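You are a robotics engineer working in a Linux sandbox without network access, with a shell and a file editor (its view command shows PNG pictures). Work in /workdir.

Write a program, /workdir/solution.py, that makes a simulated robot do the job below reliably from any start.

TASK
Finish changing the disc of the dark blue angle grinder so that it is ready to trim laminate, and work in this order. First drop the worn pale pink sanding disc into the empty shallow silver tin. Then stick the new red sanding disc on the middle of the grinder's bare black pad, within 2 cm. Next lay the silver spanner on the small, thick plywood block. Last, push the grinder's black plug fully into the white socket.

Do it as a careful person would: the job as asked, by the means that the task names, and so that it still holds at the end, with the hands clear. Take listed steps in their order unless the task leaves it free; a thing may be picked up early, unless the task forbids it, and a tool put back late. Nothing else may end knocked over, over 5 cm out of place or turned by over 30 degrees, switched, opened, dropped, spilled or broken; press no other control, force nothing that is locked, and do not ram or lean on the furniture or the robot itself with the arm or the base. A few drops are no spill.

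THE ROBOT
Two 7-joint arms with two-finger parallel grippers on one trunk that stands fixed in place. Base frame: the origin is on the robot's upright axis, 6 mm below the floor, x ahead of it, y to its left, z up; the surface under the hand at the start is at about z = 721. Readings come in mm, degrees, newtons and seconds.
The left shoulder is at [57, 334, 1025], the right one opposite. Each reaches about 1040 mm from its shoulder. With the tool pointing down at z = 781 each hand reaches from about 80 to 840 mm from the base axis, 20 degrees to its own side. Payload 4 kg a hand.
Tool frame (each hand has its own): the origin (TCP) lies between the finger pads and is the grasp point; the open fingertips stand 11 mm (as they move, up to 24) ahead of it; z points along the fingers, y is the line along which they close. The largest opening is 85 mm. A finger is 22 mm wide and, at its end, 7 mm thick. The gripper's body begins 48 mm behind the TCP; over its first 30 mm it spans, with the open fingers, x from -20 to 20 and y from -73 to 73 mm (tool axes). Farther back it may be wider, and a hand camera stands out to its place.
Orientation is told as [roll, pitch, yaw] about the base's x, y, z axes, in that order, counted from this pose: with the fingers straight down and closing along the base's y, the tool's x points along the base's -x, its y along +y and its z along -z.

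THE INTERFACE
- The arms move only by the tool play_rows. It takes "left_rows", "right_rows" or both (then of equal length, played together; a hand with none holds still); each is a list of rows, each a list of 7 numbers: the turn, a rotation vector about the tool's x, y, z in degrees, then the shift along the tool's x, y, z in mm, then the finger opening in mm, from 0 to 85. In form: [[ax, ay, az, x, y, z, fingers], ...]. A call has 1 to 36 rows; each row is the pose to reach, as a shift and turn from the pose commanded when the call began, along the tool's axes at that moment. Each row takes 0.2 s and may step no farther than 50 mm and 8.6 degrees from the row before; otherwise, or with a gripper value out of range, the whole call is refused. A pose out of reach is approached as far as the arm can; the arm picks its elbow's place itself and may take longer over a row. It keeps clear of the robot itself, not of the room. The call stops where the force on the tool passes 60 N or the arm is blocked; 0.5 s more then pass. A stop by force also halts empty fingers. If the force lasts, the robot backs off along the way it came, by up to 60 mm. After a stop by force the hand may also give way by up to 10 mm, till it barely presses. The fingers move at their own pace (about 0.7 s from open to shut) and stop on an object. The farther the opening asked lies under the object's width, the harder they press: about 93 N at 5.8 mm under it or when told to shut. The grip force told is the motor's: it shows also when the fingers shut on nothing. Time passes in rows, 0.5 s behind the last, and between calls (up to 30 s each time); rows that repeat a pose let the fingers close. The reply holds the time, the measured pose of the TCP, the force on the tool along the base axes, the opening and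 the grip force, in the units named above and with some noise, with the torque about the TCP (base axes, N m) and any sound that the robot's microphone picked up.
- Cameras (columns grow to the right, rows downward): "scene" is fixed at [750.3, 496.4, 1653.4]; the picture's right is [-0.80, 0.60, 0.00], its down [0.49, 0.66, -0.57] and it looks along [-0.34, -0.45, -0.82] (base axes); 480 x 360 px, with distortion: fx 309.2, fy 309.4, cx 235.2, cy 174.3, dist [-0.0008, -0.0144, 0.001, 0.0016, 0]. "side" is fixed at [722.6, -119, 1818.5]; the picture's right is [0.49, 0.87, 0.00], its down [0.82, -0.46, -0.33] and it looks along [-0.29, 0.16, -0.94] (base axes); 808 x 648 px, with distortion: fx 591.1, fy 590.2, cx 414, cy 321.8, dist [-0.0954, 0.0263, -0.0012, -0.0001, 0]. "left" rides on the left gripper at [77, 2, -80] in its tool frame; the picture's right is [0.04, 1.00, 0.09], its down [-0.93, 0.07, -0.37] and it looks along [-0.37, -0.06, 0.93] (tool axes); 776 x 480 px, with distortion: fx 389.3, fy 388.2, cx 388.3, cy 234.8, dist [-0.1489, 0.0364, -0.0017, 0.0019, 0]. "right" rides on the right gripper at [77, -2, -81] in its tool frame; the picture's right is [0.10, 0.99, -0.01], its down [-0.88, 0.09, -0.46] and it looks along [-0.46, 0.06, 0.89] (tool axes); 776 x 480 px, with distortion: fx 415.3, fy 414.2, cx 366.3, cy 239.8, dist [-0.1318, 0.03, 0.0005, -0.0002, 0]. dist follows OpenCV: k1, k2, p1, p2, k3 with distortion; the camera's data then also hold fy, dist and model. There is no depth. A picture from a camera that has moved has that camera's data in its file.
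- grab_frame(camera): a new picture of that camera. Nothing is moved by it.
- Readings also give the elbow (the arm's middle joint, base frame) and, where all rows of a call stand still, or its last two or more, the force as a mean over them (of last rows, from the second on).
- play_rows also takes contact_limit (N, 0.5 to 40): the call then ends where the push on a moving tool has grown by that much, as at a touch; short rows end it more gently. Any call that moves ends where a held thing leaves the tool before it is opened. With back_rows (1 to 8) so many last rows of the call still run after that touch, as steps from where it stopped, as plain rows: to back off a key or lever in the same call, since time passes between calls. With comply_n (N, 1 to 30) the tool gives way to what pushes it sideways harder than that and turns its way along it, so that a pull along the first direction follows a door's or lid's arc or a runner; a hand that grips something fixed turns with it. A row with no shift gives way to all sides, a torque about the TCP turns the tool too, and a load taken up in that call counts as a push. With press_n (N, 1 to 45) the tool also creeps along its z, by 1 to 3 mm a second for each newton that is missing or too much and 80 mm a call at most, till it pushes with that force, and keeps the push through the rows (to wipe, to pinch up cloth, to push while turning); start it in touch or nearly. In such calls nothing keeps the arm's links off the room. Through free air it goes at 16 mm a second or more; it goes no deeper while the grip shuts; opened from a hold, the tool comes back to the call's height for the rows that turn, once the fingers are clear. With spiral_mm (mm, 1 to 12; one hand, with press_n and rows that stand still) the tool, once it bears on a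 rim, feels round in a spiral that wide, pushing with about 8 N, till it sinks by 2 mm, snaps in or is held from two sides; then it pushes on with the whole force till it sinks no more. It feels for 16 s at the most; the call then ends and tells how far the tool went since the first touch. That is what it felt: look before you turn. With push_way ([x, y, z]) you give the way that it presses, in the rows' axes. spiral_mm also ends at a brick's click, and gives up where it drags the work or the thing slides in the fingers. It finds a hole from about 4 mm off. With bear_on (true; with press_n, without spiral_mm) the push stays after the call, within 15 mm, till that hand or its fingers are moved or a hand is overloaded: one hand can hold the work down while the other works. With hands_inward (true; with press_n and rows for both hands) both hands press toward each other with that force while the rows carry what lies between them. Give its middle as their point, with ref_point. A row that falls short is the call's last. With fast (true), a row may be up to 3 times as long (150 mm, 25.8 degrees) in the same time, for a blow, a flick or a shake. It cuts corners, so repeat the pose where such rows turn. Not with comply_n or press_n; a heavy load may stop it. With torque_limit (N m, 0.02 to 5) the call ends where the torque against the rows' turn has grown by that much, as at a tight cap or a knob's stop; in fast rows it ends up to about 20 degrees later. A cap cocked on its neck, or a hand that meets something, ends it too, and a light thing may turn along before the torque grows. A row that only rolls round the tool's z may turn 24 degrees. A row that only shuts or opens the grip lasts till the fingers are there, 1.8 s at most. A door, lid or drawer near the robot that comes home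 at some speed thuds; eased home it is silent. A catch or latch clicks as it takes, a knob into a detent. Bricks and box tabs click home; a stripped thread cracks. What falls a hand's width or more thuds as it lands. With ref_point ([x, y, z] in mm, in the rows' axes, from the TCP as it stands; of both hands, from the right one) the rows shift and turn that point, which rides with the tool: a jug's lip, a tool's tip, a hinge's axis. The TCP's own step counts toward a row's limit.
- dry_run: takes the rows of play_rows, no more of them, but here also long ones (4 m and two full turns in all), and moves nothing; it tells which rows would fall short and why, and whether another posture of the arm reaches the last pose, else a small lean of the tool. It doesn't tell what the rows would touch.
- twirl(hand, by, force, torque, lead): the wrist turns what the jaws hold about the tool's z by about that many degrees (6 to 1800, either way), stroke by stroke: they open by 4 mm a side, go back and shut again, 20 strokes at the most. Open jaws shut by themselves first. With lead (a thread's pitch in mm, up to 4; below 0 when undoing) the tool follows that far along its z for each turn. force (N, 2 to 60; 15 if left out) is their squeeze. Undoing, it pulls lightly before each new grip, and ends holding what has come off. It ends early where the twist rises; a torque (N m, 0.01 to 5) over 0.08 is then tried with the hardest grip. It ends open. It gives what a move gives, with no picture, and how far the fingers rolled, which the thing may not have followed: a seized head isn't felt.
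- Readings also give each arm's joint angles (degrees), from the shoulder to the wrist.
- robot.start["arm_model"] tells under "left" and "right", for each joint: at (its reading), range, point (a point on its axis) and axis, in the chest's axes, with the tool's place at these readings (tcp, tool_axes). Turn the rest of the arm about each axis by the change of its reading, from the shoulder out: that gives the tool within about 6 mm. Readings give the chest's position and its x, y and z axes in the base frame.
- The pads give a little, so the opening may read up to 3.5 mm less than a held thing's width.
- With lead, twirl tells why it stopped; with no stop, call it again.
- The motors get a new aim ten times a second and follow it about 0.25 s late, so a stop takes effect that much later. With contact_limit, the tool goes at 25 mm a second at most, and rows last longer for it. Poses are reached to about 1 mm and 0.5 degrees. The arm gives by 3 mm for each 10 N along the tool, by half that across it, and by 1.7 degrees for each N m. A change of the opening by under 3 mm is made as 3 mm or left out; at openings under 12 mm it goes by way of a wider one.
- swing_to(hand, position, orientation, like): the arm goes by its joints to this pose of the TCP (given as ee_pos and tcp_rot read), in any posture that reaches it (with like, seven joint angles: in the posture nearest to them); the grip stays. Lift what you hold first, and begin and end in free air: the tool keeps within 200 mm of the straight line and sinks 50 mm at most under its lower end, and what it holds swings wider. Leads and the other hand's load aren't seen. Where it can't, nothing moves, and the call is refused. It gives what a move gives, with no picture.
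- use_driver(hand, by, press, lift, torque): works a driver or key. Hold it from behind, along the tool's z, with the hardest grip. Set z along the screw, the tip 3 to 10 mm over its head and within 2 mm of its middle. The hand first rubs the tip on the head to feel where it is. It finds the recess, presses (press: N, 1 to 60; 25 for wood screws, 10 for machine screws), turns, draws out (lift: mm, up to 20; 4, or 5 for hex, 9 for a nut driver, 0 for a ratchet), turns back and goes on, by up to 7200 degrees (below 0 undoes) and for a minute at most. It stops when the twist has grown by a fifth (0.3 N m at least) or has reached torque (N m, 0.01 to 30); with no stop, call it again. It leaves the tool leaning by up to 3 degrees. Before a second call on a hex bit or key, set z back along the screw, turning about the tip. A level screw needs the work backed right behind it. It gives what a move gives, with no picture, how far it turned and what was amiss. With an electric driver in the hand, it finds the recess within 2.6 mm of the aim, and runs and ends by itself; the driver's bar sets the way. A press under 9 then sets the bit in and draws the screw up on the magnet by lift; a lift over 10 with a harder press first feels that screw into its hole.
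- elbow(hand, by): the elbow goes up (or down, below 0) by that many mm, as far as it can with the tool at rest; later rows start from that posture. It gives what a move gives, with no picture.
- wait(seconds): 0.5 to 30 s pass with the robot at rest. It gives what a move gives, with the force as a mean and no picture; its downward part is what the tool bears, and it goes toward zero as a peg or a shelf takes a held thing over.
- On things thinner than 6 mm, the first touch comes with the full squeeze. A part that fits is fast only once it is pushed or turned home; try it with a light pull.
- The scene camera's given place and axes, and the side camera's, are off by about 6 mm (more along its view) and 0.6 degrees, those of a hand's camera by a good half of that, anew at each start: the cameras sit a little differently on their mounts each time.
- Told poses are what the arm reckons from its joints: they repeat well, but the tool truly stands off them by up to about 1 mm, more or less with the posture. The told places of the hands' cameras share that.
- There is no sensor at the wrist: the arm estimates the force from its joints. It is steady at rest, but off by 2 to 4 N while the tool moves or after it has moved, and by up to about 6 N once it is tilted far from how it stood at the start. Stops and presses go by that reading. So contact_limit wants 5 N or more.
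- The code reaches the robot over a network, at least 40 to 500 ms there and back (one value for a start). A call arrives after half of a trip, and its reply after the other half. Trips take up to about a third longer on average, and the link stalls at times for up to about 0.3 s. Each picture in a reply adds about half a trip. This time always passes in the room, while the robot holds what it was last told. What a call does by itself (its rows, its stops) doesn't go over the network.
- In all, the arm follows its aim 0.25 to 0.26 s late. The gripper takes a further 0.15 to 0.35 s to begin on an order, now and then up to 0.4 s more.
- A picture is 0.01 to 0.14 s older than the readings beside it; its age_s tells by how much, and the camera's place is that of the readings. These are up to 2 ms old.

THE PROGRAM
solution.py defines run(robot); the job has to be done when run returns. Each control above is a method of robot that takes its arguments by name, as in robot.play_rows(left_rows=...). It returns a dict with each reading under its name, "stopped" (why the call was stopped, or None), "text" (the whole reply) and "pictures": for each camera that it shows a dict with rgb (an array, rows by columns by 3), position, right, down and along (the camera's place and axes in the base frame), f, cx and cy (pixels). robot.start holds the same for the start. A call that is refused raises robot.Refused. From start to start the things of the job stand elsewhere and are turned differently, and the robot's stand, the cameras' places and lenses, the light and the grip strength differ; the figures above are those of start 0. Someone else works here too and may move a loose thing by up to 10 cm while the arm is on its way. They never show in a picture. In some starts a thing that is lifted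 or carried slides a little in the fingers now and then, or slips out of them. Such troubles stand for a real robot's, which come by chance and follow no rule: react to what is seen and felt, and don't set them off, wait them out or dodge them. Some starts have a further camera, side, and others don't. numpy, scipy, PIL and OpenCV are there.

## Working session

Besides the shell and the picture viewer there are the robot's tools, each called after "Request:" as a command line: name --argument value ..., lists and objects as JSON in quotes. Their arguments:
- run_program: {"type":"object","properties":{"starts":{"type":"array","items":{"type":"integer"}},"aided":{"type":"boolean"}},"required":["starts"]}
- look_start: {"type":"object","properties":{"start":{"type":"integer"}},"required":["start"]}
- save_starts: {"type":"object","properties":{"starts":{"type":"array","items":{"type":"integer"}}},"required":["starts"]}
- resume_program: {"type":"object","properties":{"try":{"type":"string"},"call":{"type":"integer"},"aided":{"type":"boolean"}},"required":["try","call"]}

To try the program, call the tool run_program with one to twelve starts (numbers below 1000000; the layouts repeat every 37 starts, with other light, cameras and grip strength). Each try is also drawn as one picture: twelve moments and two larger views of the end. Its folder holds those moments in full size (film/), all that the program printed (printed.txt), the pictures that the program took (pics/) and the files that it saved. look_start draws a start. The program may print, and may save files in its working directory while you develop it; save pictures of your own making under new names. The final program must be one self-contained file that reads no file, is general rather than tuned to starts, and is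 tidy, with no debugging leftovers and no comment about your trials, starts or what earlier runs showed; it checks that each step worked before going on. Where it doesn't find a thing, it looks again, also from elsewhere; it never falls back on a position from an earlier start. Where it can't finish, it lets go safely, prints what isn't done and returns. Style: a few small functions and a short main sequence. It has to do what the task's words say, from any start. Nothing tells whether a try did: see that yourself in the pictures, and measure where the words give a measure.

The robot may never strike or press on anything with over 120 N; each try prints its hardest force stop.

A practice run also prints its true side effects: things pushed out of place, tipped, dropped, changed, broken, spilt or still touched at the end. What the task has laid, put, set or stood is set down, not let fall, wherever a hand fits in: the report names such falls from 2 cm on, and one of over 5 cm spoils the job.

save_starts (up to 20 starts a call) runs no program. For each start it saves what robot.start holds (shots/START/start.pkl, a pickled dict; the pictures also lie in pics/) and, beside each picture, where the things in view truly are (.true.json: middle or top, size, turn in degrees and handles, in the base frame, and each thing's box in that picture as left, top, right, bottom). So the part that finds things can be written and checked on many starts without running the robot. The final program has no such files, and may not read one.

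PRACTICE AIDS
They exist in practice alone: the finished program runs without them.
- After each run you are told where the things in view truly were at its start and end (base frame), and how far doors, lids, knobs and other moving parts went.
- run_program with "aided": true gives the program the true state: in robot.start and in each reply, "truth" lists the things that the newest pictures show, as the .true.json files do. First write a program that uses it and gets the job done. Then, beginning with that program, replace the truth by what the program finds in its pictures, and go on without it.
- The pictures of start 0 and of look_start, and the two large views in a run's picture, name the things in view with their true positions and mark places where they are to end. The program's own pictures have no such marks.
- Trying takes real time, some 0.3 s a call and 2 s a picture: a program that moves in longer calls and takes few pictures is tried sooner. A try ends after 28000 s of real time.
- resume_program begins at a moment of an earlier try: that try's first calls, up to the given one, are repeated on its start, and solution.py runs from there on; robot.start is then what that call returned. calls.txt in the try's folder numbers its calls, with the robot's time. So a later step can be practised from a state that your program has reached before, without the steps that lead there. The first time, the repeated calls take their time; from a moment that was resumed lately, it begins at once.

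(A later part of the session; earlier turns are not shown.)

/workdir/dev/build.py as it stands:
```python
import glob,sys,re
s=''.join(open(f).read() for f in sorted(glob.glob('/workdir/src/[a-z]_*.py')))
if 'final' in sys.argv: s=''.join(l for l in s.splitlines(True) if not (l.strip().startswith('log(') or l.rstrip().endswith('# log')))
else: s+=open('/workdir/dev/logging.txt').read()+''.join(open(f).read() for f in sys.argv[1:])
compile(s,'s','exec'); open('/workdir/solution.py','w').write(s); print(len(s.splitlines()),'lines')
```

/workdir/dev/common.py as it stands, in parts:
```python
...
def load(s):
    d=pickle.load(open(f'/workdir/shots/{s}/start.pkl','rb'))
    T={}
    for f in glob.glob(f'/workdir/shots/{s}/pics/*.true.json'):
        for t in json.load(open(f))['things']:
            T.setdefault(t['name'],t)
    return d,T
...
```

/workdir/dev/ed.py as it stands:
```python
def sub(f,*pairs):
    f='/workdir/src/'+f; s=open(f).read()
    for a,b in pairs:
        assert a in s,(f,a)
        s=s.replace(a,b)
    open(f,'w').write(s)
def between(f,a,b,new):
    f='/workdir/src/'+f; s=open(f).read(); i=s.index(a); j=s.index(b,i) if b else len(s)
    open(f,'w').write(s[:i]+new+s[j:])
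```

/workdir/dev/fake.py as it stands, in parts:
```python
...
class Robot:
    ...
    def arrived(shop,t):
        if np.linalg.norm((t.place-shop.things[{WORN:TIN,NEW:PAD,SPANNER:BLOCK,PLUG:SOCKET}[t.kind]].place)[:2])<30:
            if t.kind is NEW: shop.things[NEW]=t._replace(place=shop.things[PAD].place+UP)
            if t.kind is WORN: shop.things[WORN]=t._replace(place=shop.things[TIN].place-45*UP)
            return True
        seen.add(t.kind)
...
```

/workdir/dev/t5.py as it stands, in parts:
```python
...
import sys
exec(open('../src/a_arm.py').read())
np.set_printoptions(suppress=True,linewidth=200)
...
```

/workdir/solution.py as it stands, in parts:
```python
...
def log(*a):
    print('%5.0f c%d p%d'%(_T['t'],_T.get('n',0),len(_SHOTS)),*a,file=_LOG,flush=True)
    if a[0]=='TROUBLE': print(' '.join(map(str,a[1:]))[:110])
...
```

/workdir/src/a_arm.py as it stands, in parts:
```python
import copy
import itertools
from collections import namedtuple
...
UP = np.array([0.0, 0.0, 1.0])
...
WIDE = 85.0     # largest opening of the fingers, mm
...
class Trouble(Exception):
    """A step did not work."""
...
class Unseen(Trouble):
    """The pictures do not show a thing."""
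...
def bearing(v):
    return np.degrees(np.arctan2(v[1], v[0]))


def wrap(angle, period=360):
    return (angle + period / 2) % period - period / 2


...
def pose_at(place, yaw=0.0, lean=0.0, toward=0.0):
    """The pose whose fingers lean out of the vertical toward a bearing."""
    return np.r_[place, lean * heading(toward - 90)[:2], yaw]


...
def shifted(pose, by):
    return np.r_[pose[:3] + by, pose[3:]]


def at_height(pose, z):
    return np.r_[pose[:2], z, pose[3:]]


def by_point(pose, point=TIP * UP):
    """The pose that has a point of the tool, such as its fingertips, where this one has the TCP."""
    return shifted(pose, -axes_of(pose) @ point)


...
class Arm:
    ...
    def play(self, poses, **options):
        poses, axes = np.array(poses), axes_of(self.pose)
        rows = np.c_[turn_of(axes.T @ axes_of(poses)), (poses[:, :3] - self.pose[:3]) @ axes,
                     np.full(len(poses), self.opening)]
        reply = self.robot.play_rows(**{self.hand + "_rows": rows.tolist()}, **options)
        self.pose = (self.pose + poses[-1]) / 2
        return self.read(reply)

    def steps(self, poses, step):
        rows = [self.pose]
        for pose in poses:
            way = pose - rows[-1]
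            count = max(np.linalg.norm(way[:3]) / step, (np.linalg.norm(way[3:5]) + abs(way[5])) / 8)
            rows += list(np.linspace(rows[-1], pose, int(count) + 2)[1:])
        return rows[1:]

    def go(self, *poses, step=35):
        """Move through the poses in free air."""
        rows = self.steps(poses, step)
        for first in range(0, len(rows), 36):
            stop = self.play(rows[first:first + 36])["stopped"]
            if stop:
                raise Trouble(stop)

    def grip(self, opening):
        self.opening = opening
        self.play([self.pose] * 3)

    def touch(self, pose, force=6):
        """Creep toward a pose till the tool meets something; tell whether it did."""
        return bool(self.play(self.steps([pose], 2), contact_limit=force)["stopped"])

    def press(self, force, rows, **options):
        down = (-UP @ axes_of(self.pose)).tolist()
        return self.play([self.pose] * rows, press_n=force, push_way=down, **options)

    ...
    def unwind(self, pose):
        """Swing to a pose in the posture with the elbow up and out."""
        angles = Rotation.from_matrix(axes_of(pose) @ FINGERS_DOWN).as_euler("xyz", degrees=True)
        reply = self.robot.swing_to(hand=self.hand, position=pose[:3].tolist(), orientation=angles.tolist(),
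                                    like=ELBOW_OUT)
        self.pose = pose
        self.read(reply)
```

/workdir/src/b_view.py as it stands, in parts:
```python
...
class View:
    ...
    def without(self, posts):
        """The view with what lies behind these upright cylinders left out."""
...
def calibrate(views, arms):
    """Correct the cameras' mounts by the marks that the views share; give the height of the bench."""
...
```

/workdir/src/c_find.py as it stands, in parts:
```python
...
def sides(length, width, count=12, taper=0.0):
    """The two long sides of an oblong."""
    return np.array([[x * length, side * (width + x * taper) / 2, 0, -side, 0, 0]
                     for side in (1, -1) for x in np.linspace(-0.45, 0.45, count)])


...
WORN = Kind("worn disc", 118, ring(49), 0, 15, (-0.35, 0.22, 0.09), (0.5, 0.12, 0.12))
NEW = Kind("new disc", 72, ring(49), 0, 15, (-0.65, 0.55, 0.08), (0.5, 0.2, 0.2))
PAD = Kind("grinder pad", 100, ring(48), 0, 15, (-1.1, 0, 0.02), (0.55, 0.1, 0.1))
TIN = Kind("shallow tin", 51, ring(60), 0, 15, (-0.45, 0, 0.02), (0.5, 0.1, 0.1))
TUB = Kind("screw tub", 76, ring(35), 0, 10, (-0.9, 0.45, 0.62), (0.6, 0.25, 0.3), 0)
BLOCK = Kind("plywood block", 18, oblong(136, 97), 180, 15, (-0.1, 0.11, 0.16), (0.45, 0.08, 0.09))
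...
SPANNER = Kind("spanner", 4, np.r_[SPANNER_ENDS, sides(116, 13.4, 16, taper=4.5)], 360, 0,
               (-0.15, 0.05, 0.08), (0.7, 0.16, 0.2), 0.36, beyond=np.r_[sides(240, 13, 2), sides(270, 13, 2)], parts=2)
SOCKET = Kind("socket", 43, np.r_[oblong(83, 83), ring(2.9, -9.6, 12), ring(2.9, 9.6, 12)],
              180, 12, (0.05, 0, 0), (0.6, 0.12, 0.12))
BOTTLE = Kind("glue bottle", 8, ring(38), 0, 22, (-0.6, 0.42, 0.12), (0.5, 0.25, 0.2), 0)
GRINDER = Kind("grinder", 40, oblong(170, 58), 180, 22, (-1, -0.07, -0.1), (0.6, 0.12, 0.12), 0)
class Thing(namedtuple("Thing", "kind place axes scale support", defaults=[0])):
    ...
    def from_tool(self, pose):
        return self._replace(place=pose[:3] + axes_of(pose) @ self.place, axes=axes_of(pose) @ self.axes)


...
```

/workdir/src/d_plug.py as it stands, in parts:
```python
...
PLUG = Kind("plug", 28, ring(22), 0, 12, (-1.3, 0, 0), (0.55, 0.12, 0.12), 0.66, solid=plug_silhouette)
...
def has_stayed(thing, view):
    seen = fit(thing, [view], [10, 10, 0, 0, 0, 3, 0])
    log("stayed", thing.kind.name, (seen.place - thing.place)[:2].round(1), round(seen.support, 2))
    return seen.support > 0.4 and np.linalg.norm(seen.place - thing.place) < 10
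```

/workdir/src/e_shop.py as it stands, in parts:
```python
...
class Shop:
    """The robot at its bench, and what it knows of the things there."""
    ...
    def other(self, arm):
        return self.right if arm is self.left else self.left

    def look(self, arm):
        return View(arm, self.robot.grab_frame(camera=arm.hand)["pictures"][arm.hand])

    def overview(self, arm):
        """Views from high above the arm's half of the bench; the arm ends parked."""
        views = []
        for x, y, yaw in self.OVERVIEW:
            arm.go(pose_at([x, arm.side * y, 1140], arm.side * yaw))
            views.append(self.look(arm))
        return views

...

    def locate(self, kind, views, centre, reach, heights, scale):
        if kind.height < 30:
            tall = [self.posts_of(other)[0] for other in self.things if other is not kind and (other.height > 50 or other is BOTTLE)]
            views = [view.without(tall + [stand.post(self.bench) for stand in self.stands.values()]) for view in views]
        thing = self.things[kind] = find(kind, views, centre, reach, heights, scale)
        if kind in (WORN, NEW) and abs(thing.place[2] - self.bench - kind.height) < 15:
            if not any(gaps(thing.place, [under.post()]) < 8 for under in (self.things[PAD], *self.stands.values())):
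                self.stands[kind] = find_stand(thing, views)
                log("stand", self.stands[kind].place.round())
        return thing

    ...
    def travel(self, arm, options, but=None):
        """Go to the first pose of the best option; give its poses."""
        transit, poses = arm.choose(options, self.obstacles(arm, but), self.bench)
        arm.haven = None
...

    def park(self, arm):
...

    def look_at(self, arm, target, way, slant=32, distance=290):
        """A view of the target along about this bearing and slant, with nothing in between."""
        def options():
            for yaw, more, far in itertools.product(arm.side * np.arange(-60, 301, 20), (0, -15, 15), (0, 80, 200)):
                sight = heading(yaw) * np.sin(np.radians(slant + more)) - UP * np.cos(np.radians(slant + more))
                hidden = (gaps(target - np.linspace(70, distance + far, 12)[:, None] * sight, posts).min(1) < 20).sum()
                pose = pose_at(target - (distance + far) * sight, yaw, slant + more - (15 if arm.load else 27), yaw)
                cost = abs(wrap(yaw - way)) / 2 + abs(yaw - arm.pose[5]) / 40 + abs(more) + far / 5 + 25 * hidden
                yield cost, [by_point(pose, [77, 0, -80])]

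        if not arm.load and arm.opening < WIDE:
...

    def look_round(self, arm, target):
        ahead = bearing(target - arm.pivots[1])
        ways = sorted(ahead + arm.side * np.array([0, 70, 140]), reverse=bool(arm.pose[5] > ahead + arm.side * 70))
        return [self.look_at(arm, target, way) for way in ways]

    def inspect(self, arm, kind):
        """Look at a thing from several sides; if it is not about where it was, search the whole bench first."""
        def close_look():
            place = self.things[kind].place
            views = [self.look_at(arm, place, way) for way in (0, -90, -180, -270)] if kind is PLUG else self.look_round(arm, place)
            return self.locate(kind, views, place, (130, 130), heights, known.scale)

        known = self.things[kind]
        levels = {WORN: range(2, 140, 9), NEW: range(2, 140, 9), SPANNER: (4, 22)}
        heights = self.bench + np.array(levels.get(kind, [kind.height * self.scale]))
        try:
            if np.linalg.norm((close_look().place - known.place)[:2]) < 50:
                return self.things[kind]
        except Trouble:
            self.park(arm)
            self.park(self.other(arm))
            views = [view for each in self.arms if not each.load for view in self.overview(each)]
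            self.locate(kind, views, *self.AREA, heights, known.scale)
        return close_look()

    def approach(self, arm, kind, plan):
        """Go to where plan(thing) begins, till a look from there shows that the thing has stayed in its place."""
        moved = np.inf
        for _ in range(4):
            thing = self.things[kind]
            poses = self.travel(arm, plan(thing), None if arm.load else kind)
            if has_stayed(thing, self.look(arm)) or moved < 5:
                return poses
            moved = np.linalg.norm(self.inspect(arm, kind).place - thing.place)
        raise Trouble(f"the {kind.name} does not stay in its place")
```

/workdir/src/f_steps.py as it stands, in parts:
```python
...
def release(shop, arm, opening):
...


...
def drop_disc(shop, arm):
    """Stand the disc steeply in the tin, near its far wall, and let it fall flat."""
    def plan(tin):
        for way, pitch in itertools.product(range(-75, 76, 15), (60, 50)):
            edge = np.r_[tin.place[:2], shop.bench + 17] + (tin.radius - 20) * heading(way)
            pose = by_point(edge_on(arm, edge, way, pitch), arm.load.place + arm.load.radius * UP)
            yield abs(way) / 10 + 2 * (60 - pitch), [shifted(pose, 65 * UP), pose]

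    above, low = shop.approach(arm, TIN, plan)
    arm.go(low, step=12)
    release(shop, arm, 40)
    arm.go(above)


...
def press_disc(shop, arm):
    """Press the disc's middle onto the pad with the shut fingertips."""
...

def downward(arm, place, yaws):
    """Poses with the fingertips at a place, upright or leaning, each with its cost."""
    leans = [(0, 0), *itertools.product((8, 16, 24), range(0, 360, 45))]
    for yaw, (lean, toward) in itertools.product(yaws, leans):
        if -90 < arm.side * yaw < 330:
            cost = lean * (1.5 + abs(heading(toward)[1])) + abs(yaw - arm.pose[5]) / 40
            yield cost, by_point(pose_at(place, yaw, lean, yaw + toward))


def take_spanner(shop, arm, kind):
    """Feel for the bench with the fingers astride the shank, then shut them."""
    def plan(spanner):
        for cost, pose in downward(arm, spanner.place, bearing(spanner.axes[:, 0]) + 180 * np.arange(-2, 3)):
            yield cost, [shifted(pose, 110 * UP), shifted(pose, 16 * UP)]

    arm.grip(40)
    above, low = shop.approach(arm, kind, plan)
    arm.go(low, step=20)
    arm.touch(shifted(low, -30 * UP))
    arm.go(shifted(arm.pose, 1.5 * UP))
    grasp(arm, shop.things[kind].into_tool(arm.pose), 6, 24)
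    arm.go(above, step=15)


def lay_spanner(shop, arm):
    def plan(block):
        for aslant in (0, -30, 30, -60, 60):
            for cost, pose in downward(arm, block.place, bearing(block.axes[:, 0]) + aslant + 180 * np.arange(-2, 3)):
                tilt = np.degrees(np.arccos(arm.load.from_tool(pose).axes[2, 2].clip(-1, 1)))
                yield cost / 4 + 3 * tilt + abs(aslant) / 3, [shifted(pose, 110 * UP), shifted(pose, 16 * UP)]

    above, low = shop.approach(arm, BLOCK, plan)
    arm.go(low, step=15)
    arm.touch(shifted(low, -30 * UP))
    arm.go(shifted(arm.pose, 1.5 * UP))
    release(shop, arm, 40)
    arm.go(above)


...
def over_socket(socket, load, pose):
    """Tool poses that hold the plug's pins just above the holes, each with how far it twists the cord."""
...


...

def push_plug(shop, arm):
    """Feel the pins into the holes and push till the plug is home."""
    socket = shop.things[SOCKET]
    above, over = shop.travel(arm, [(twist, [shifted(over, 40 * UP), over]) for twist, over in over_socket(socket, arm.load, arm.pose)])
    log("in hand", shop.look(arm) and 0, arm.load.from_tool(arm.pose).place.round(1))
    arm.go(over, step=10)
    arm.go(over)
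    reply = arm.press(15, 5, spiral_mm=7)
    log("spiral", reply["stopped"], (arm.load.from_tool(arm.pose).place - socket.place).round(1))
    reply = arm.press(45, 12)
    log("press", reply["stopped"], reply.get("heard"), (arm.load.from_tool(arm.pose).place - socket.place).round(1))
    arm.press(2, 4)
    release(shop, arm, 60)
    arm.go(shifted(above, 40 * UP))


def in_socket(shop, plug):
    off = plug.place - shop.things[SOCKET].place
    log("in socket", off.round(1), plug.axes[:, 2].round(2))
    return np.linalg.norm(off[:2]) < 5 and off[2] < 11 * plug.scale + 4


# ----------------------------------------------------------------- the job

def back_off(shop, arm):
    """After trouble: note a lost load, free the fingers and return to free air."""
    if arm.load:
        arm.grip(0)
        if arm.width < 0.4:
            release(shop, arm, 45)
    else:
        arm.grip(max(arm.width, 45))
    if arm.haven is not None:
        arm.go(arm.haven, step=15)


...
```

```bash
cd /workdir/dev && python3 - <<'E'
from ed import *
sub('c_find.py',("(0.7, 0.16, 0.2), 0.36,","(0.7, 0.16, 0.2), 0.35,"))
between('e_shop.py','    def overview(self, arm):','    def locate(','''    def overview(self, z=1140):
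        """Views from high above each free arm's half of the bench; the arms begin and end parked."""
        views = []
        for arm, (x, y, yaw) in itertools.product(self.arms, self.OVERVIEW):
            if not arm.load:
                arm.go(pose_at([x, arm.side * y, z], arm.side * yaw))
                views.append(self.look(arm))
        return views

    def survey(self):
        """Find the bench and all on it; for what is not seen at first, look again from higher up."""
        for arm in self.arms:
            arm.go(at_height(arm.pose, max(arm.pose[2], 1100)))
            arm.unwind(pose_at([430, arm.side * 280, 1120]))
            arm.go(pose_at([450, arm.side * 450, 1140], arm.side * 30))
        views = self.overview()
        try:
            self.take_stock(views)
        except Unseen:
            self.take_stock(views + self.overview(1200))

    def take_stock(self, views):
        self.bench = calibrate(views, self.arms)
        for kind in (PAD, GRINDER, WORN, NEW, TIN, TUB, BOTTLE, BLOCK, SOCKET, SPANNER, PLUG):
            area = (self.things[PAD].place, (220, 220)) if kind is GRINDER else self.AREA
            heights = self.bench + kind.height + 7.0 * np.arange(-(kind.height // 60), kind.height // 60 + 1)
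            self.locate(kind, views, *area, heights, self.scale if kind in (PLUG, GRINDER) else None)
            self.scale = self.things[PAD].scale

''')
between('e_shop.py','    def inspect(','    def approach(','''    def inspect(self, arm, kind):
        """Look at a thing from several sides. If it is not about where it was, try the best matches on the whole bench."""
        levels = {WORN: range(2, 140, 9), NEW: range(2, 140, 9), SPANNER: (4, 21)}
        heights = self.bench + self.scale * np.array(levels.get(kind, [kind.height]))
        scale, overview = self.things[kind].scale, []
        for _ in range(4):
            place = self.things[kind].place
            views = self.look_round(arm, place, (-90, 0, 90, 180) if kind is PLUG else (0, 70, 140))
            try:
                thing = self.locate(kind, views, place, (130, 130), heights, scale)
                if np.linalg.norm((thing.place - place)[:2]) < 50:
                    return thing
            except Unseen:
                overview = [view.without([[*place[:2], self.bench, place[2], 40]]) for view in overview]
                if not overview:
                    self.park(arm)
                    overview = self.overview()
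                self.locate(kind, overview, *self.AREA, heights, scale)
        raise Unseen(f"the {kind.name} is not to be found")

''')
between('e_shop.py','    def look_round(','    def inspect(','''    def look_round(self, arm, target, turns):
        ways = bearing(target - arm.pivots[1]) + arm.side * np.array(turns)
        return [self.look_at(arm, target, way) for way in sorted(ways, reverse=bool(arm.pose[5] > ways.mean()))]

''')
sub('e_shop.py',("(-90, 0, 90, 180) if kind","(0, 90, 180, 270) if kind"),
("""                cost = abs(wrap(yaw - way)) / 2 + abs(yaw - arm.pose[5]) / 40 + abs(more) + far / 5 + 25 * hidden
""","""                cost = abs(wrap(yaw - way)) / 2 + abs(yaw - arm.pose[5]) / 40 + abs(more) + far / 5 + 25 * hidden
                cost += 30 * (abs(yaw - arm.pose[5]) < 25)
"""))
sub('f_steps.py',
("""    arm.go(low, step=12)
    release(shop, arm, 40)
    arm.go(above)
""","""    if arm.touch(low) or not has_stayed(shop.things[TIN], shop.look(arm)):
        log("TROUBLE would be: tin moved")
    release(shop, arm, 40)
    arm.go(above)
"""),
("""    arm.go(low, step=20)
    arm.touch(shifted(low, -30 * UP))
    arm.go(shifted(arm.pose, 1.5 * UP))
""","""    land(arm, low)
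"""),
("""    arm.go(low, step=15)
    arm.touch(shifted(low, -30 * UP))
    arm.go(shifted(arm.pose, 1.5 * UP))
""","""    land(arm, low)
"""),
("for cost, pose in downward(arm, spanner.place, bearing(spanner.axes[:, 0]) + 180 * np.arange(-2, 3)):\n            yield cost, [shifted(pose, 110 * UP), shifted(pose, 16 * UP)]",
 "for cost, pose in downward(arm, spanner.place - 4 * UP, bearing(spanner.axes[:, 0]) + 180 * np.arange(-2, 3)):\n            yield cost, [shifted(pose, 110 * UP), shifted(pose, HOVER * UP)]"),
("abs(aslant) / 3, [shifted(pose, 110 * UP), shifted(pose, 16 * UP)]","abs(aslant) / 3, [shifted(pose, 110 * UP), shifted(pose, HOVER * UP)]"),
("def downward(arm","HOVER = 18.0    # from this height the fingertips feel their way down, mm\n\n\ndef downward(arm"),
("def take_spanner(",'''def land(arm, low):
    """Feel for the surface under a hovering pose and stop just above it."""
    touched = arm.touch(low) or arm.touch(shifted(low, -(HOVER + 12) * UP))
    log("land", touched, round(low[2] - HOVER - arm.pose[2], 1))
    if not touched or abs(low[2] - HOVER - arm.pose[2]) > 10:
        raise Trouble("the fingers did not land where they should")
    arm.go(shifted(arm.pose, 1.5 * UP))


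def take_spanner('''))
between('f_steps.py','def push_plug(','def in_socket','''def push_plug(shop, arm):
    """Feel the pins into the holes and push till the plug is home."""
    socket = shop.things[SOCKET]
    above, over = shop.travel(arm, [(twist, [shifted(over, 40 * UP), over]) for twist, over in over_socket(socket, arm.load, arm.pose)])
    log("in hand", shop.look(arm) and 0, arm.load.from_tool(arm.pose).place.round(1))
    arm.go(over, step=10)
    arm.go(over)
    replies = [arm.press(15, 5, spiral_mm=7)]
    log("spiral", (arm.load.from_tool(arm.pose).place - socket.place).round(1))
    if over[2] - arm.pose[2] < 14:
        arm.go(above)
        put_back(shop, arm)
        raise Trouble("the pins did not find the holes")
    replies.append(arm.press(45, 12, bear_on=True))
    log("press", (arm.load.from_tool(arm.pose).place - socket.place).round(1))
    if not any(reply.get("heard") for reply in replies):
        log("TROUBLE no snap")
    arm.press(2, 4)
    release(shop, arm, 60)
    arm.go(shifted(above, 40 * UP))


''')
sub('f_steps.py',(", bear_on=True",""))
between('f_steps.py','def back_off(','','''def put_back(shop, arm):
    """Set the load down where it was taken."""
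    pose = arm.taken_at
    shop.travel(arm, [(0, [shifted(pose, 70 * UP), pose])])
    arm.touch(pose)
    release(shop, arm, arm.width + 20)
    away = by_point(pose, 45 * UP)
    arm.haven = shifted(away, 70 * UP)
    arm.go(away, arm.haven, step=15)


def back_off(shop, arm):
    """After trouble: note a lost load, free the fingers and return to free air."""
    if arm.load:
        arm.grip(0)
        if arm.width < 0.4:
            release(shop, arm, 45)
    else:
        arm.grip(np.clip(arm.width + 5, 45, WIDE))
    if arm.haven is not None:
        arm.go(arm.haven, step=15)


def bring(shop, arm, kind, take, put, arrived):
    """Take a thing and put it in its place, till it is seen there; give the arm that saw it."""
    why = "it did not get there"
    for tries_left in range(5, -1, -1):
        try:
            if not arm.load:
                shop.park(shop.other(arm))
                if arrived(shop, shop.inspect(arm, kind)):
                    return arm
                if not tries_left:
                    break
                take(shop, arm, kind)
            put(shop, arm)
        except (Trouble, shop.robot.Refused) as trouble:
            why = trouble
            log("TROUBLE", kind.name, why)
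            back_off(shop, arm)
            if isinstance(trouble, NoWay):
                if arm.load:
                    put_back(shop, arm)
                arm = shop.other(arm)
    raise Trouble(why)


def bin_worn_disc(shop):
    far = np.linalg.norm((shop.things[TIN].place - shop.left.pivots[1])[:2]) > 820
    bring(shop, shop.right if far else shop.left, WORN, take_disc, drop_disc, in_tin)


def fit_new_disc(shop):
    press_disc(shop, bring(shop, shop.left, NEW, take_disc, stick_disc, on_pad))


def put_spanner_away(shop):
    shop.park(shop.left)
    bring(shop, shop.left, SPANNER, take_spanner, lay_spanner, on_block)


def plug_in(shop):
    bring(shop, shop.right, PLUG, take_plug, push_plug, in_socket)


def stand_clear(shop):
    for arm in shop.arms:
        with contextlib.suppress(Trouble, shop.robot.Refused):
            if arm.load:
                put_back(shop, arm)
            if shop.things:
                shop.park(arm)


STEPS = [("finding the things", Shop.survey), ("worn disc into the tin", bin_worn_disc),
         ("new disc onto the pad", fit_new_disc), ("spanner onto the block", put_spanner_away),
         ("plug into the socket", plug_in)]


def run(robot):
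    shop = Shop(robot)
    for index, (_, step) in enumerate(STEPS):
        try:
            step(shop)
        except (Trouble, robot.Refused) as trouble:
            print(f"Not done: {', '.join(name for name, _ in STEPS[index:])} ({trouble}).")
            break
    stand_clear(shop)
''')
sub('a_arm.py',("import copy\n","import contextlib\nimport copy\n"),
("""        return bool(self.play(self.steps([pose], 2), contact_limit=force)["stopped"])""",
"""        step = max(2, np.linalg.norm((pose - self.pose)[:3]) / 35)
        return bool(self.play(self.steps([pose], step), contact_limit=force)["stopped"])"""))
E
python3 build.py; grep -n "held thing" -r ../runs/019_start0/calls.txt | head -2 | cut -c1-200
```

```text
1114 lines
```

Request:
run_program --starts '[40,42,46,48,53,59,60,67]' --aided true

```text
start 40: the program ran to its end; ended at 493 s after 211 calls; force stops 0; side effects: none; picture: runs/020_start40/film.png
truly, at the start (base frame, mm): used sanding disc middle [591.0, -128.0, 923.0], turned 93.0 degrees; shallow tin middle [796.0, -109.0, 825.0], turned -94.0 degrees; new coarse disc middle [570.0, 77.0, 878.0], turned 93.0 degrees; grinder pad face top [747.0, 400.0, 904.0], turned 93.0 degrees; spanner middle [819.0, 72.0, 802.0], turned -96.0 degrees; plywood block middle [508.0, 190.0, 807.0], turned -176.0 degrees; grinder plug middle [524.0, -239.0, 821.0], turned 36.0 degrees; socket middle [459.0, -459.0, 832.0], turned 93.0 degrees; glue spreader middle [695.0, 175.0, 1098.0], turned 164.0 degrees; wood stain tin middle [614.0, -121.0, 860.0], turned 93.0 degrees; cut-off glue bottle middle [695.0, 175.0, 948.0], turned 139.0 degrees; grinder cord middle [455.0, 258.0, 806.0]; small wax polish tin middle [570.0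, 77.0, 838.0], turned 93.0 degrees; claw hammer middle [643.0, -449.0, 814.0], turned 100.0 degrees; grinder switch middle [646.0, 358.0, 830.0], slid to 0.0 (shut 0.0, open 12.0); angle grinder middle [620.0, 393.0, 836.0], turned 3.0 degrees
truly, at the end (base frame, mm): used sanding disc middle [801.0, -110.0, 803.0], turned 43.0 degrees; shallow tin middle [796.0, -109.0, 825.0], turned -94.0 degrees; new coarse disc middle [743.0, 400.0, 905.0], turned 91.0 degrees; grinder pad face top [747.0, 400.0, 904.0], turned 93.0 degrees; spanner middle [819.0, 72.0, 802.0], turned -96.0 degrees; plywood block middle [508.0, 190.0, 807.0], turned -176.0 degrees; grinder plug middle [524.0, -239.0, 821.0], turned 36.0 degrees; socket middle [459.0, -459.0, 832.0], turned 93.0 degrees; angle grinder middle [620.0, 393.0, 836.0], turned 3.0 degrees; grinder cord middle [455.0, 258.0, 806.0]; grinder switch middle [646.0, 358.0, 830.0], slid to 0.0 (shut 0.0, open 12.0); glue spreader middle [695.0, 175.0, 1098.0], turned 164.0 degrees; grinder pad middle [747.0, 400.0, 898.0], turned to 0.0 degrees (shut 0.0, open 360.0); claw hammer middle [643.0, -449.0, 814.0], turned 100.0 degrees; flat file middle [683.0, 519.0, 800.0], turned -174.0 degrees
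truly, parts that move: grinder switch slides from 0 (shut) to 12 (open) mm: 0 at the start, 0 to 0 on the way, 0 at the end; grinder pad turns from 0 (shut) to 360 (open) degrees: 0 at the start, 0 to 0 on the way, 0 at the end
worn disc the right arm has no free way there
worn disc there is no hold for the fingers
worn disc the right arm has no free way there
spanner the left arm has no free way there
spanner the right arm has no free way there
spanner the left arm has no free way there
spanner the right arm has no free way there
spanner the left arm has no free way there
Not done: spanner onto the block, plug into the socket (the left arm has no free way there).

start 42: the program ran to its end; ended at 418 s after 170 calls; force stops 0; side effects: none; picture: runs/020_start42/film.png
truly, at the start (base frame, mm): used sanding disc middle [535.0, -63.0, 897.0], turned 94.0 degrees; shallow tin middle [781.0, 39.0, 801.0], turned 4.0 degrees; new coarse disc middle [510.0, 138.0, 850.0], turned 94.0 degrees; grinder pad face top [678.0, 458.0, 878.0], turned 94.0 degrees; spanner middle [790.0, 162.0, 778.0], turned 171.0 degrees; plywood block middle [410.0, 291.0, 783.0], turned -77.0 degrees; grinder plug middle [462.0, -82.0, 796.0], turned 75.0 degrees; socket middle [411.0, -390.0, 808.0], turned 94.0 degrees; glue spreader middle [688.0, 292.0, 1052.0], turned 131.0 degrees; cut-off glue bottle middle [688.0, 292.0, 912.0], turned 106.0 degrees; grinder cord middle [393.0, 342.0, 788.0]; small wax polish tin middle [510.0, 138.0, 812.0], turned 94.0 degrees; grinder switch middle [580.0, 416.0, 805.0], slid to 0.0 (shut 0.0, open 11.0); angle grinder middle [553.0, 449.0, 812.0], turned 4.0 degrees; wood stain tin middle [557.0, -56.0, 835.0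], turned 94.0 degrees; grinder pad middle [678.0, 458.0, 872.0], turned to 0.0 degrees (shut 0.0, open 360.0)
truly, at the end (base frame, mm): used sanding disc middle [785.0, 37.0, 779.0], turned 54.0 degrees; shallow tin middle [780.0, 34.0, 801.0], turned 4.0 degrees; new coarse disc middle [677.0, 460.0, 879.0], turned 64.0 degrees; grinder pad face top [678.0, 459.0, 878.0], turned 94.0 degrees; spanner middle [875.0, 183.0, 778.0], turned 172.0 degrees; plywood block middle [410.0, 291.0, 783.0], turned -77.0 degrees; grinder plug middle [462.0, -82.0, 796.0], turned 75.0 degrees; socket middle [411.0, -390.0, 808.0], turned 94.0 degrees; glue spreader middle [688.0, 292.0, 1052.0], turned 131.0 degrees; angle grinder middle [553.0, 449.0, 812.0], turned 4.0 degrees; grinder pad middle [678.0, 459.0, 872.0], turned to -0.0 degrees (shut 0.0, open 360.0); grinder switch middle [580.0, 416.0, 805.0], slid to 0.0 (shut 0.0, open 11.0); grinder cord middle [393.0, 342.0, 788.0]; cut-off glue bottle middle [688.0, 292.0, 912.0], turned 106.0 degrees; flat file middle [617.0, 538.0, 776.0], turned -167.0 degrees; claw hammer middle [591.0, -377.0, 790.0], turned 101.0 degrees
truly, parts that move: grinder switch slides from 0 (shut) to 11 (open) mm: 0 at the start, 0 to 0 on the way, 0 at the end; grinder pad turns from 0 (shut) to 360 (open) degrees: 0 at the start, 0 to 0 on the way, -0 at the end
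spanner the fingers did not land where they should
spanner the left arm has no free way there
spanner the right arm has no free way there
spanner the left arm has no free way there
spanner the right arm has no free way there
Not done: spanner onto the block, plug into the socket (the right arm has no free way there).

start 46: the program ran to its end; ended at 597 s after 252 calls; force stops 0; side effects: none; picture: runs/020_start46/film.png
truly, at the start (base frame, mm): used sanding disc middle [553.0, -124.0, 824.0], turned 95.0 degrees; shallow tin middle [747.0, -136.0, 736.0], turned 20.0 degrees; new coarse disc middle [529.0, 59.0, 780.0], turned 95.0 degrees; grinder pad face top [681.0, 352.0, 807.0], turned 95.0 degrees; spanner middle [660.0, 17.0, 715.0], turned 134.0 degrees; plywood block middle [533.0, 196.0, 720.0], turned 87.0 degrees; grinder plug middle [521.0, -200.0, 732.0], turned -139.0 degrees; socket middle [440.0, -423.0, 741.0], turned 95.0 degrees; glue spreader middle [654.0, 179.0, 952.0], turned 112.0 degrees; cut-off glue bottle middle [654.0, 179.0, 831.0], turned 87.0 degrees; wood stain tin middle [572.0, -118.0, 767.0], turned 95.0 degrees; claw hammer middle [603.0, -411.0, 726.0], turned 102.0 degrees; small wax polish tin middle [529.0, 59.0, 745.0], turned 95.0 degrees; grinder switch middle [591.0, 312.0, 740.0], slid to 0.0 (shut 0.0, open 10.0); grinder pad middle [681.0, 352.0, 801.0], turned to 0.0 degrees (shut 0.0, open 360.0); angle grinder middle [567.0, 342.0, 746.0], turned 5.0 degrees
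truly, at the end (base frame, mm): used sanding disc middle [750.0, -132.0, 716.0], turned 100.0 degrees; shallow tin middle [747.0, -136.0, 736.0], turned 20.0 degrees; new coarse disc middle [686.0, 350.0, 807.0], turned 136.0 degrees; grinder pad face top [681.0, 352.0, 807.0], turned 97.0 degrees; spanner middle [565.0, 207.0, 731.0], turned -60.0 degrees; plywood block middle [560.0, 211.0, 720.0], turned 88.0 degrees; grinder plug middle [440.0, -423.0, 755.0], turned -85.0 degrees; socket middle [440.0, -423.0, 741.0], turned 95.0 degrees
truly, parts that move: grinder switch slides from 0 (shut) to 10 (open) mm: 0 at the start, 0 to 0 on the way, 0 at the end; grinder pad turns from 0 (shut) to 360 (open) degrees: 0 at the start, 0 to 1.9 on the way, 1.9 at the end
plug the plug is not to be seen

start 48: the program ran to its end; ended at 446 s after 176 calls; force stops 0; side effects: none; picture: runs/020_start48/film.png
truly, at the start (base frame, mm): used sanding disc middle [509.0, -19.0, 824.0], turned 89.0 degrees; shallow tin middle [742.0, -42.0, 736.0], turned 168.0 degrees; new coarse disc middle [503.0, 165.0, 779.0], turned 89.0 degrees; grinder pad face top [681.0, 441.0, 807.0], turned 89.0 degrees; spanner middle [646.0, 126.0, 715.0], turned 81.0 degrees; plywood block middle [402.0, 206.0, 721.0], turned 90.0 degrees; grinder plug middle [444.0, -114.0, 727.0], turned 121.0 degrees; socket middle [369.0, -305.0, 741.0], turned 89.0 degrees; glue spreader middle [610.0, 341.0, 973.0], turned 152.0 degrees; cut-off glue bottle middle [610.0, 341.0, 842.0], turned 127.0 degrees; claw hammer middle [533.0, -308.0, 725.0], turned 96.0 degrees; wood stain tin middle [529.0, -14.0, 768.0], turned 89.0 degrees; small wax polish tin middle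 [503.0, 165.0, 745.0], turned 89.0 degrees; amber screw tub middle [677.0, -183.0, 749.0], turned 103.0 degrees; laminate chip middle [617.0, -200.0, 712.0], turned -118.0 degrees; grinder switch middle [589.0, 411.0, 740.0], slid to 0.0 (shut 0.0, open 10.0)
truly, at the end (base frame, mm): used sanding disc middle [746.0, -41.0, 716.0], turned 79.0 degrees; shallow tin middle [742.0, -42.0, 736.0], turned 168.0 degrees; new coarse disc middle [522.0, 165.0, 779.0], turned 94.0 degrees; grinder pad face top [681.0, 441.0, 807.0], turned 89.0 degrees; spanner middle [646.0, 126.0, 715.0], turned 81.0 degrees; plywood block middle [402.0, 206.0, 721.0], turned 90.0 degrees; grinder plug middle [444.0, -114.0, 727.0], turned 121.0 degrees; socket middle [369.0, -305.0, 741.0], turned 89.0 degrees; glue spreader middle [610.0, 341.0, 973.0], turned 152.0 degrees; cut-off glue bottle middle [610.0, 341.0, 842.0], turned 127.0 degrees; grinder pad middle [681.0, 441.0, 801.0], turned to 0.0 degrees (shut 0.0, open 360.0); angle grinder middle [567.0, 443.0, 746.0], turned -1.0 degrees; grinder switch middle [589.0, 411.0, 740.0], slid to 0.0 (shut 0.0, open 10.0)
truly, parts that move: grinder switch slides from 0 (shut) to 10 (open) mm: 0 at the start, 0 to 0 on the way, 0 at the end; grinder pad turns from 0 (shut) to 360 (open) degrees: 0 at the start, 0 to 0 on the way, 0 at the end
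new disc the fingers missed the new disc
new disc the fingers missed the new disc
new disc the left arm has no free way there
new disc the fingers missed the new disc
new disc the right arm has no free way there
Not done: new disc onto the pad, spanner onto the block, plug into the socket (the right arm has no free way there).

start 53: the program ran to its end; ended at 408 s after 163 calls; force stops 0; side effects: none; picture: runs/020_start53/film.png
truly, at the start (base frame, mm): used sanding disc middle [546.0, -119.0, 813.0], turned 94.0 degrees; shallow tin middle [703.0, -122.0, 726.0], turned -161.0 degrees; new coarse disc middle [523.0, 61.0, 766.0], turned 94.0 degrees; grinder pad face top [674.0, 348.0, 796.0], turned 94.0 degrees; spanner middle [731.0, 14.0, 706.0], turned -171.0 degrees; plywood block middle [438.0, 210.0, 711.0], turned 8.0 degrees; grinder plug middle [404.0, -217.0, 719.0], turned -82.0 degrees; socket middle [434.0, -412.0, 731.0], turned 94.0 degrees; glue spreader middle [675.0, 161.0, 950.0], turned 84.0 degrees; cut-off glue bottle middle [676.0, 161.0, 826.0], turned 59.0 degrees; small wax polish tin middle [523.0, 61.0, 734.0], turned 94.0 degrees; grinder switch middle [586.0, 309.0, 730.0], slid to 0.0 (shut 0.0, open 10.0); grinder pad middle [674.0, 348.0, 790.0], turned to 0.0 degrees (shut 0.0, open 360.0); angle grinder middle [562.0, 339.0, 736.0], turned 4.0 degrees; grinder cord middle [387.0, 213.0, 703.0]; wood stain tin middle [565.0, -113.0, 757.0], turned 94.0 degrees
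truly, at the end (base frame, mm): used sanding disc middle [706.0, -126.0, 707.0], turned 20.0 degrees; shallow tin middle [703.0, -122.0, 726.0], turned -161.0 degrees; new coarse disc middle [658.0, 352.0, 797.0], turned 46.0 degrees; grinder pad face top [674.0, 348.0, 796.0], turned 94.0 degrees; spanner middle [436.0, 209.0, 723.0], turned -171.0 degrees; plywood block middle [438.0, 210.0, 711.0], turned 8.0 degrees; grinder plug middle [434.0, -412.0, 745.0], turned -85.0 degrees; socket middle [434.0, -412.0, 731.0], turned 94.0 degrees
truly, parts that move: grinder switch slides from 0 (shut) to 10 (open) mm: 0 at the start, 0 to 0 on the way, 0 at the end; grinder pad turns from 0 (shut) to 360 (open) degrees: 0 at the start, -0.4 to 0 on the way, -0.4 at the end

start 59: the program ran to its end; ended at 289 s after 105 calls; force stops 0; side effects: none; picture: runs/020_start59/film.png
truly, at the start (base frame, mm): used sanding disc middle [532.0, -81.0, 928.0], turned 96.0 degrees; shallow tin middle [788.0, -13.0, 828.0], turned 87.0 degrees; new coarse disc middle [503.0, 127.0, 876.0], turned 96.0 degrees; grinder pad face top [670.0, 462.0, 909.0], turned 96.0 degrees; spanner middle [637.0, 35.0, 805.0], turned 121.0 degrees; plywood block middle [467.0, 271.0, 810.0], turned -1.0 degrees; grinder plug middle [499.0, -257.0, 824.0], turned 125.0 degrees; socket middle [410.0, -423.0, 836.0], turned 96.0 degrees; glue spreader middle [679.0, 263.0, 1096.0], turned 70.0 degrees; wood stain tin middle [555.0, -73.0, 864.0], turned 96.0 degrees; small wax polish tin middle [503.0, 127.0, 838.0], turned 96.0 degrees; cut-off glue bottle middle [679.0, 263.0, 948.0], turned 45.0 degrees; claw hammer middle [597.0, -406.0, 817.0], turned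 102.0 degrees; grinder cord middle [353.0, 356.0, 806.0]; grinder switch middle [569.0, 415.0, 833.0], slid to 0.0 (shut 0.0, open 12.0); amber screw tub middle [732.0, -231.0, 843.0], turned 137.0 degrees
truly, at the end (base frame, mm): used sanding disc middle [821.0, -11.0, 806.0], turned 83.0 degrees; shallow tin middle [825.0, -10.0, 828.0], turned 87.0 degrees; new coarse disc middle [503.0, 127.0, 876.0], turned 96.0 degrees; grinder pad face top [670.0, 462.0, 909.0], turned 96.0 degrees; spanner middle [637.0, 35.0, 805.0], turned 121.0 degrees; plywood block middle [467.0, 271.0, 810.0], turned -1.0 degrees; grinder plug middle [499.0, -257.0, 824.0], turned 125.0 degrees; socket middle [410.0, -423.0, 836.0], turned 96.0 degrees; angle grinder middle [540.0, 449.0, 840.0], turned 6.0 degrees; glue spreader middle [679.0, 263.0, 1096.0], turned 70.0 degrees; grinder pad middle [670.0, 462.0, 902.0], turned to 0.0 degrees (shut 0.0, open 360.0); grinder switch middle [569.0, 415.0, 833.0], slid to 0.0 (shut 0.0, open 12.0); grinder cord middle [353.0, 356.0, 806.0]; flat file middle [587.0, 540.0, 803.0], turned -171.0 degrees; cut-off glue bottle middle [679.0, 263.0, 948.0], turned 45.0 degrees; claw hammer middle [597.0, -406.0, 817.0], turned 102.0 degrees
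truly, parts that move: grinder switch slides from 0 (shut) to 12 (open) mm: 0 at the start, 0 to 0 on the way, 0 at the end; grinder pad turns from 0 (shut) to 360 (open) degrees: 0 at the start, 0 to 0 on the way, 0 at the end
worn disc there is no hold for the fingers
worn disc there is no hold for the fingers
worn disc there is no hold for the fingers
worn disc there is no hold for the fingers
Not done: worn disc into the tin, new disc onto the pad, spanner onto the block, plug into the socket (there is no hold for the fingers).

start 60: the program ran to its end; ended at 562 s after 225 calls; force stops 0; side effects: none; picture: runs/020_start60/film.png
truly, at the start (base frame, mm): used sanding disc middle [502.0, -49.0, 810.0], turned 95.0 degrees; shallow tin middle [674.0, -65.0, 724.0], turned 63.0 degrees; new coarse disc middle [478.0, 130.0, 763.0], turned 95.0 degrees; grinder pad face top [626.0, 418.0, 794.0], turned 95.0 degrees; spanner middle [681.0, 116.0, 704.0], turned 48.0 degrees; plywood block middle [444.0, 236.0, 709.0], turned -178.0 degrees; grinder plug middle [397.0, -231.0, 720.0], turned 100.0 degrees; socket middle [392.0, -342.0, 729.0], turned 95.0 degrees; glue spreader middle [622.0, 286.0, 968.0], turned 78.0 degrees; cut-off glue bottle middle [622.0, 286.0, 834.0], turned 53.0 degrees; small wax polish tin middle [478.0, 131.0, 731.0], turned 95.0 degrees; wood stain tin middle [520.0, -43.0, 755.0], turned 95.0 degrees; claw hammer middle [552.0, -330.0, 713.0], turned 102.0 degrees; grinder pad middle [626.0, 418.0, 788.0], turned to 0.0 degrees (shut 0.0, open 360.0); grinder switch middle [538.0, 379.0, 728.0], slid to 0.0 (shut 0.0, open 10.0); laminate chip middle [631.0, -222.0, 701.0], turned 148.0 degrees
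truly, at the end (base frame, mm): used sanding disc middle [670.0, -67.0, 705.0], turned 90.0 degrees; shallow tin middle [674.0, -65.0, 724.0], turned 63.0 degrees; new coarse disc middle [630.0, 417.0, 794.0], turned 47.0 degrees; grinder pad face top [626.0, 418.0, 794.0], turned 97.0 degrees; spanner middle [441.0, 236.0, 721.0], turned 3.0 degrees; plywood block middle [444.0, 235.0, 709.0], turned -178.0 degrees; grinder plug middle [400.0, -232.0, 720.0], turned 98.0 degrees; socket middle [392.0, -342.0, 729.0], turned 95.0 degrees; glue spreader middle [622.0, 286.0, 968.0], turned 78.0 degrees; grinder pad middle [626.0, 418.0, 788.0], turned to 2.3 degrees (shut 0.0, open 360.0); cut-off glue bottle middle [622.0, 286.0, 834.0], turned 53.0 degrees; angle grinder middle [514.0, 408.0, 734.0], turned 5.0 degrees; grinder switch middle [538.0, 379.0, 728.0], slid to 0.0 (shut 0.0, open 10.0)
truly, parts that move: grinder pad turns from 0 (shut) to 360 (open) degrees: 0 at the start, 0 to 2.3 on the way, 2.3 at the end; grinder switch slides from 0 (shut) to 10 (open) mm: 0 at the start, 0 to 0 on the way, 0 at the end
plug the fingers missed the plug
plug the fingers missed the plug
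plug the fingers missed the plug
plug the fingers missed the plug
plug the fingers missed the plug
Not done: plug into the socket (the fingers missed the plug).

start 67: the program ran to its end; ended at 965 s after 415 calls; force stops 0; side effects: none; picture: runs/020_start67/film.png
truly, at the start (base frame, mm): used sanding disc middle [535.0, -236.0, 909.0], turned 85.0 degrees; shallow tin middle [812.0, -288.0, 811.0], turned 155.0 degrees; new coarse disc middle [543.0, -31.0, 857.0], turned 85.0 degrees; grinder pad face top [763.0, 262.0, 890.0], turned 85.0 degrees; spanner middle [754.0, -68.0, 788.0], turned 41.0 degrees; plywood block middle [544.0, 123.0, 793.0], turned 158.0 degrees; grinder plug middle [509.0, -347.0, 801.0], turned 126.0 degrees; socket middle [358.0, -545.0, 818.0], turned 85.0 degrees; wood stain tin middle [558.0, -233.0, 846.0], turned 85.0 degrees; claw hammer middle [539.0, -561.0, 800.0], turned 92.0 degrees; glue spreader middle [713.0, 58.0, 1089.0], turned 100.0 degrees; small wax polish tin middle [543.0, -31.0, 820.0], turned 85.0 degrees; amber screw tub middle [723.0, -403.0, 826.0], turned 130.0 degrees; grinder cord middle [431.0, 203.0, 790.0]; laminate chip middle [653.0, -466.0, 784.0], turned 48.0 degrees; cut-off glue bottle middle [713.0, 58.0, 936.0], turned 75.0 degrees
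truly, at the end (base frame, mm): used sanding disc middle [815.0, -290.0, 789.0], turned 117.0 degrees; shallow tin middle [812.0, -288.0, 811.0], turned 155.0 degrees; new coarse disc middle [761.0, 263.0, 890.0], turned 84.0 degrees; grinder pad face top [763.0, 262.0, 890.0], turned 85.0 degrees; spanner middle [542.0, 125.0, 806.0], turned -22.0 degrees; plywood block middle [544.0, 123.0, 793.0], turned 158.0 degrees; grinder plug middle [358.0, -545.0, 832.0], turned 85.0 degrees; socket middle [358.0, -545.0, 818.0], turned 85.0 degrees; claw hammer middle [539.0, -561.0, 800.0], turned 92.0 degrees; wood stain tin middle [558.0, -233.0, 846.0], turned 85.0 degrees; laminate chip middle [653.0, -466.0, 784.0], turned 48.0 degrees; amber screw tub middle [723.0, -403.0, 826.0], turned 130.0 degrees
truly, parts that move: grinder switch slides from 0 (shut) to 12 (open) mm: 0 at the start, 0 to 0 on the way, 0 at the end; grinder pad turns from 0 (shut) to 360 (open) degrees: 0 at the start, -0.9 to 0.1 on the way, -0.7 at the end
spanner the left arm has no free way there
spanner the fingers missed the spanner
plug the plug is not to be seen
plug the plug is not to be seen
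plug the plug is not to be seen
plug the plug is not to be seen
plug the plug is not to be seen
Not done: plug into the socket (the plug is not to be seen).
```

```bash
cd /workdir && cat > dev/lg.sh <<'E'
# lg.sh RUN START from-picture to-picture [exclude regex]
awk -v a=$3 -v b=$4 '{p=substr($3,2)+0; if(p>=a&&p<=b) print}' /workdir/runs/$(printf %03d $1)_start$2/log.txt | grep -vE "${5:-zzzz}" | sed -E 's/stopped in row ([0-9]+) \([a-z]+ hand\): /r\1 /; s/the force on the tool changed.*/touch/; s/; the commanded.*//; s/np.float(32|64)//g; s/ +/ /g; s/\. / /g; s/\.\]/]/g' | cut -c1-170
E
sh dev/lg.sh 20 40 15 30 "choose"; echo; sh dev/lg.sh 20 59 15 26 choose; echo;  sh dev/lg.sh 20 42 15 21 choose; grep -h "stayed shallow" runs/020*/log.txt | cut -c1-60 | paste - - 
```

```text
 88 c36 p15 find worn disc 3 [ 594 -126.9 926.9] 0.47 0.59 scale 1.07
 90 c37 p15 TROUBLE worn disc the right arm has no free way there
 111 c47 p18 find worn disc 3 [ 596.3 -127.1 920.1] 0.51 0.63 scale 1.09
 113 c48 p18 TROUBLE worn disc there is no hold for the fingers
 136 c59 p21 find worn disc 3 [ 593.9 -128 924.6] 0.48 0.58 scale 1.08
 138 c60 p21 TROUBLE worn disc the right arm has no free way there
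 167 c71 p24 find worn disc 3 [ 594.9 -128.4 924.1] 0.48 0.63 scale 1.08
 178 c75 p25 stayed worn disc [-4.1 -2.1] 0.59
 196 c85 p25 truth used sanding disc [591.0, -128.0, 923.0] -> [813.0, -115.0, 929.0] yaw 52.0 tilt 60
 196 c85 p25 load [ 812.7 -117.4 928.1] w 1.6
 196 c85 p26 stayed shallow tin [-2.5 -0.2] 0.59
 203 c87 p26 truth used sanding disc [813.0, -115.0, 929.0] -> [812.0, -116.0, 864.0] yaw 51.0 tilt 60
 203 c87 p26 load [ 812.1 -117.4 862.4] w 1.6
 203 c87 p27 stayed shallow tin [-2.5 -0.1] 0.51
 213 c92 p27 truth used sanding disc [812.0, -116.0, 864.0] -> [801.0, -110.0, 803.0] yaw 43.0 tilt 0
 217 c96 p30 find worn disc 3 [ 808.3 -111.7 801.5] 0.15 0.61 scale 1.07

 106 c36 p15 find worn disc 3 [534.3 -79.9 924.2] 0.46 0.66 scale 1.07
 117 c39 p16 stayed worn disc [4.6 1.9] 0.6
 138 c49 p16 truth used sanding disc [532.0, -81.0, 928.0] -> [806.0, -12.0, 924.0] yaw 87.0 tilt 60
 138 c49 p16 load [807.6 -10.9 921.3] w 1.7
 138 c49 p17 stayed shallow tin [ 2.5 -0.9] 0.47
 146 c51 p17 truth used sanding disc [806.0, -12.0, 924.0] -> [805.0, -12.0, 861.0] yaw 87.0 tilt 60
 146 c51 p17 load [807 -11.8 857.8] w 1.7
 146 c51 p18 stayed shallow tin [ 2.7 -0.6] 0.54
 159 c56 p18 truth used sanding disc [805.0, -12.0, 861.0] -> [821.0, -11.0, 806.0] yaw 83.0 tilt 0
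 159 c56 p18 truth shallow tin [788.0, -13.0, 828.0] -> [825.0, -10.0, 828.0] yaw 87.0 tilt 0
 167 c60 p21 find worn disc 3 [822.2 -8.5 801.7] 0.09 0.54 scale 1.07
 170 c61 p21 TROUBLE worn disc there is no hold for the fingers
 193 c70 p24 find worn disc 3 [826.1 -10 798.8] 0.06 0.41 scale 1.08
 196 c71 p24 TROUBLE worn disc there is no hold for the fingers

 107 c36 p15 find worn disc 3 [536.9 -61.9 899.2] 0.31 0.67 scale 1.04
 115 c39 p16 stayed worn disc [-4.3 -4.9] 0.64
 134 c49 p16 truth used sanding disc [535.0, -63.0, 897.0] -> [800.0, 41.0, 901.0] yaw 70.0 tilt 60
 134 c49 p16 load [800.7 39.7 900.7] w 1.7
 134 c49 p17 stayed shallow tin [-2.6 -2.8] 0.51
 142 c51 p17 truth used sanding disc [800.0, 41.0, 901.0] -> [801.0, 41.0, 836.0] yaw 70.0 tilt 60
 142 c51 p17 load [800.5 40 836 ] w 1.7
 142 c51 p18 stayed shallow tin [-1.4 -0.9] 0.45
 152 c56 p18 truth used sanding disc [801.0, 41.0, 836.0] -> [785.0, 41.0, 779.0] yaw 54.0 tilt 0
 160 c60 p21 find worn disc 3 [786.8 41.8 782.9] 0.16 0.57 scale 1.03
  196 c85 p26 stayed shallow tin [-2.5 -0.2] 0.59	  203 c87 p27 stayed shallow tin [-2.5 -0.1] 0.51
  134 c49 p17 stayed shallow tin [-2.6 -2.8] 0.51	  142 c51 p18 stayed shallow tin [-1.4 -0.9] 0.45
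  111 c49 p17 stayed shallow tin [1.1 1.6] 0.44	  118 c51 p18 stayed shallow tin [3.1 2.1] 0.33
  147 c58 p21 stayed shallow tin [-2.3  2.3] 0.43	  155 c60 p22 stayed shallow tin [-3.4  2.5] 0.39
  120 c49 p17 stayed shallow tin [ 0.7 -0.1] 0.67	  128 c51 p18 stayed shallow tin [1.2 0.1] 0.42
  138 c49 p17 stayed shallow tin [ 2.5 -0.9] 0.47	  146 c51 p18 stayed shallow tin [ 2.7 -0.6] 0.54
  114 c49 p17 stayed shallow tin [1.2 0. ] 0.57	  121 c51 p18 stayed shallow tin [1.5 0.3] 0.45
  111 c49 p17 stayed shallow tin [ 0.3 -0.6] 0.45	  118 c51 p18 stayed shallow tin [-0.4  1.1] 0.23
```

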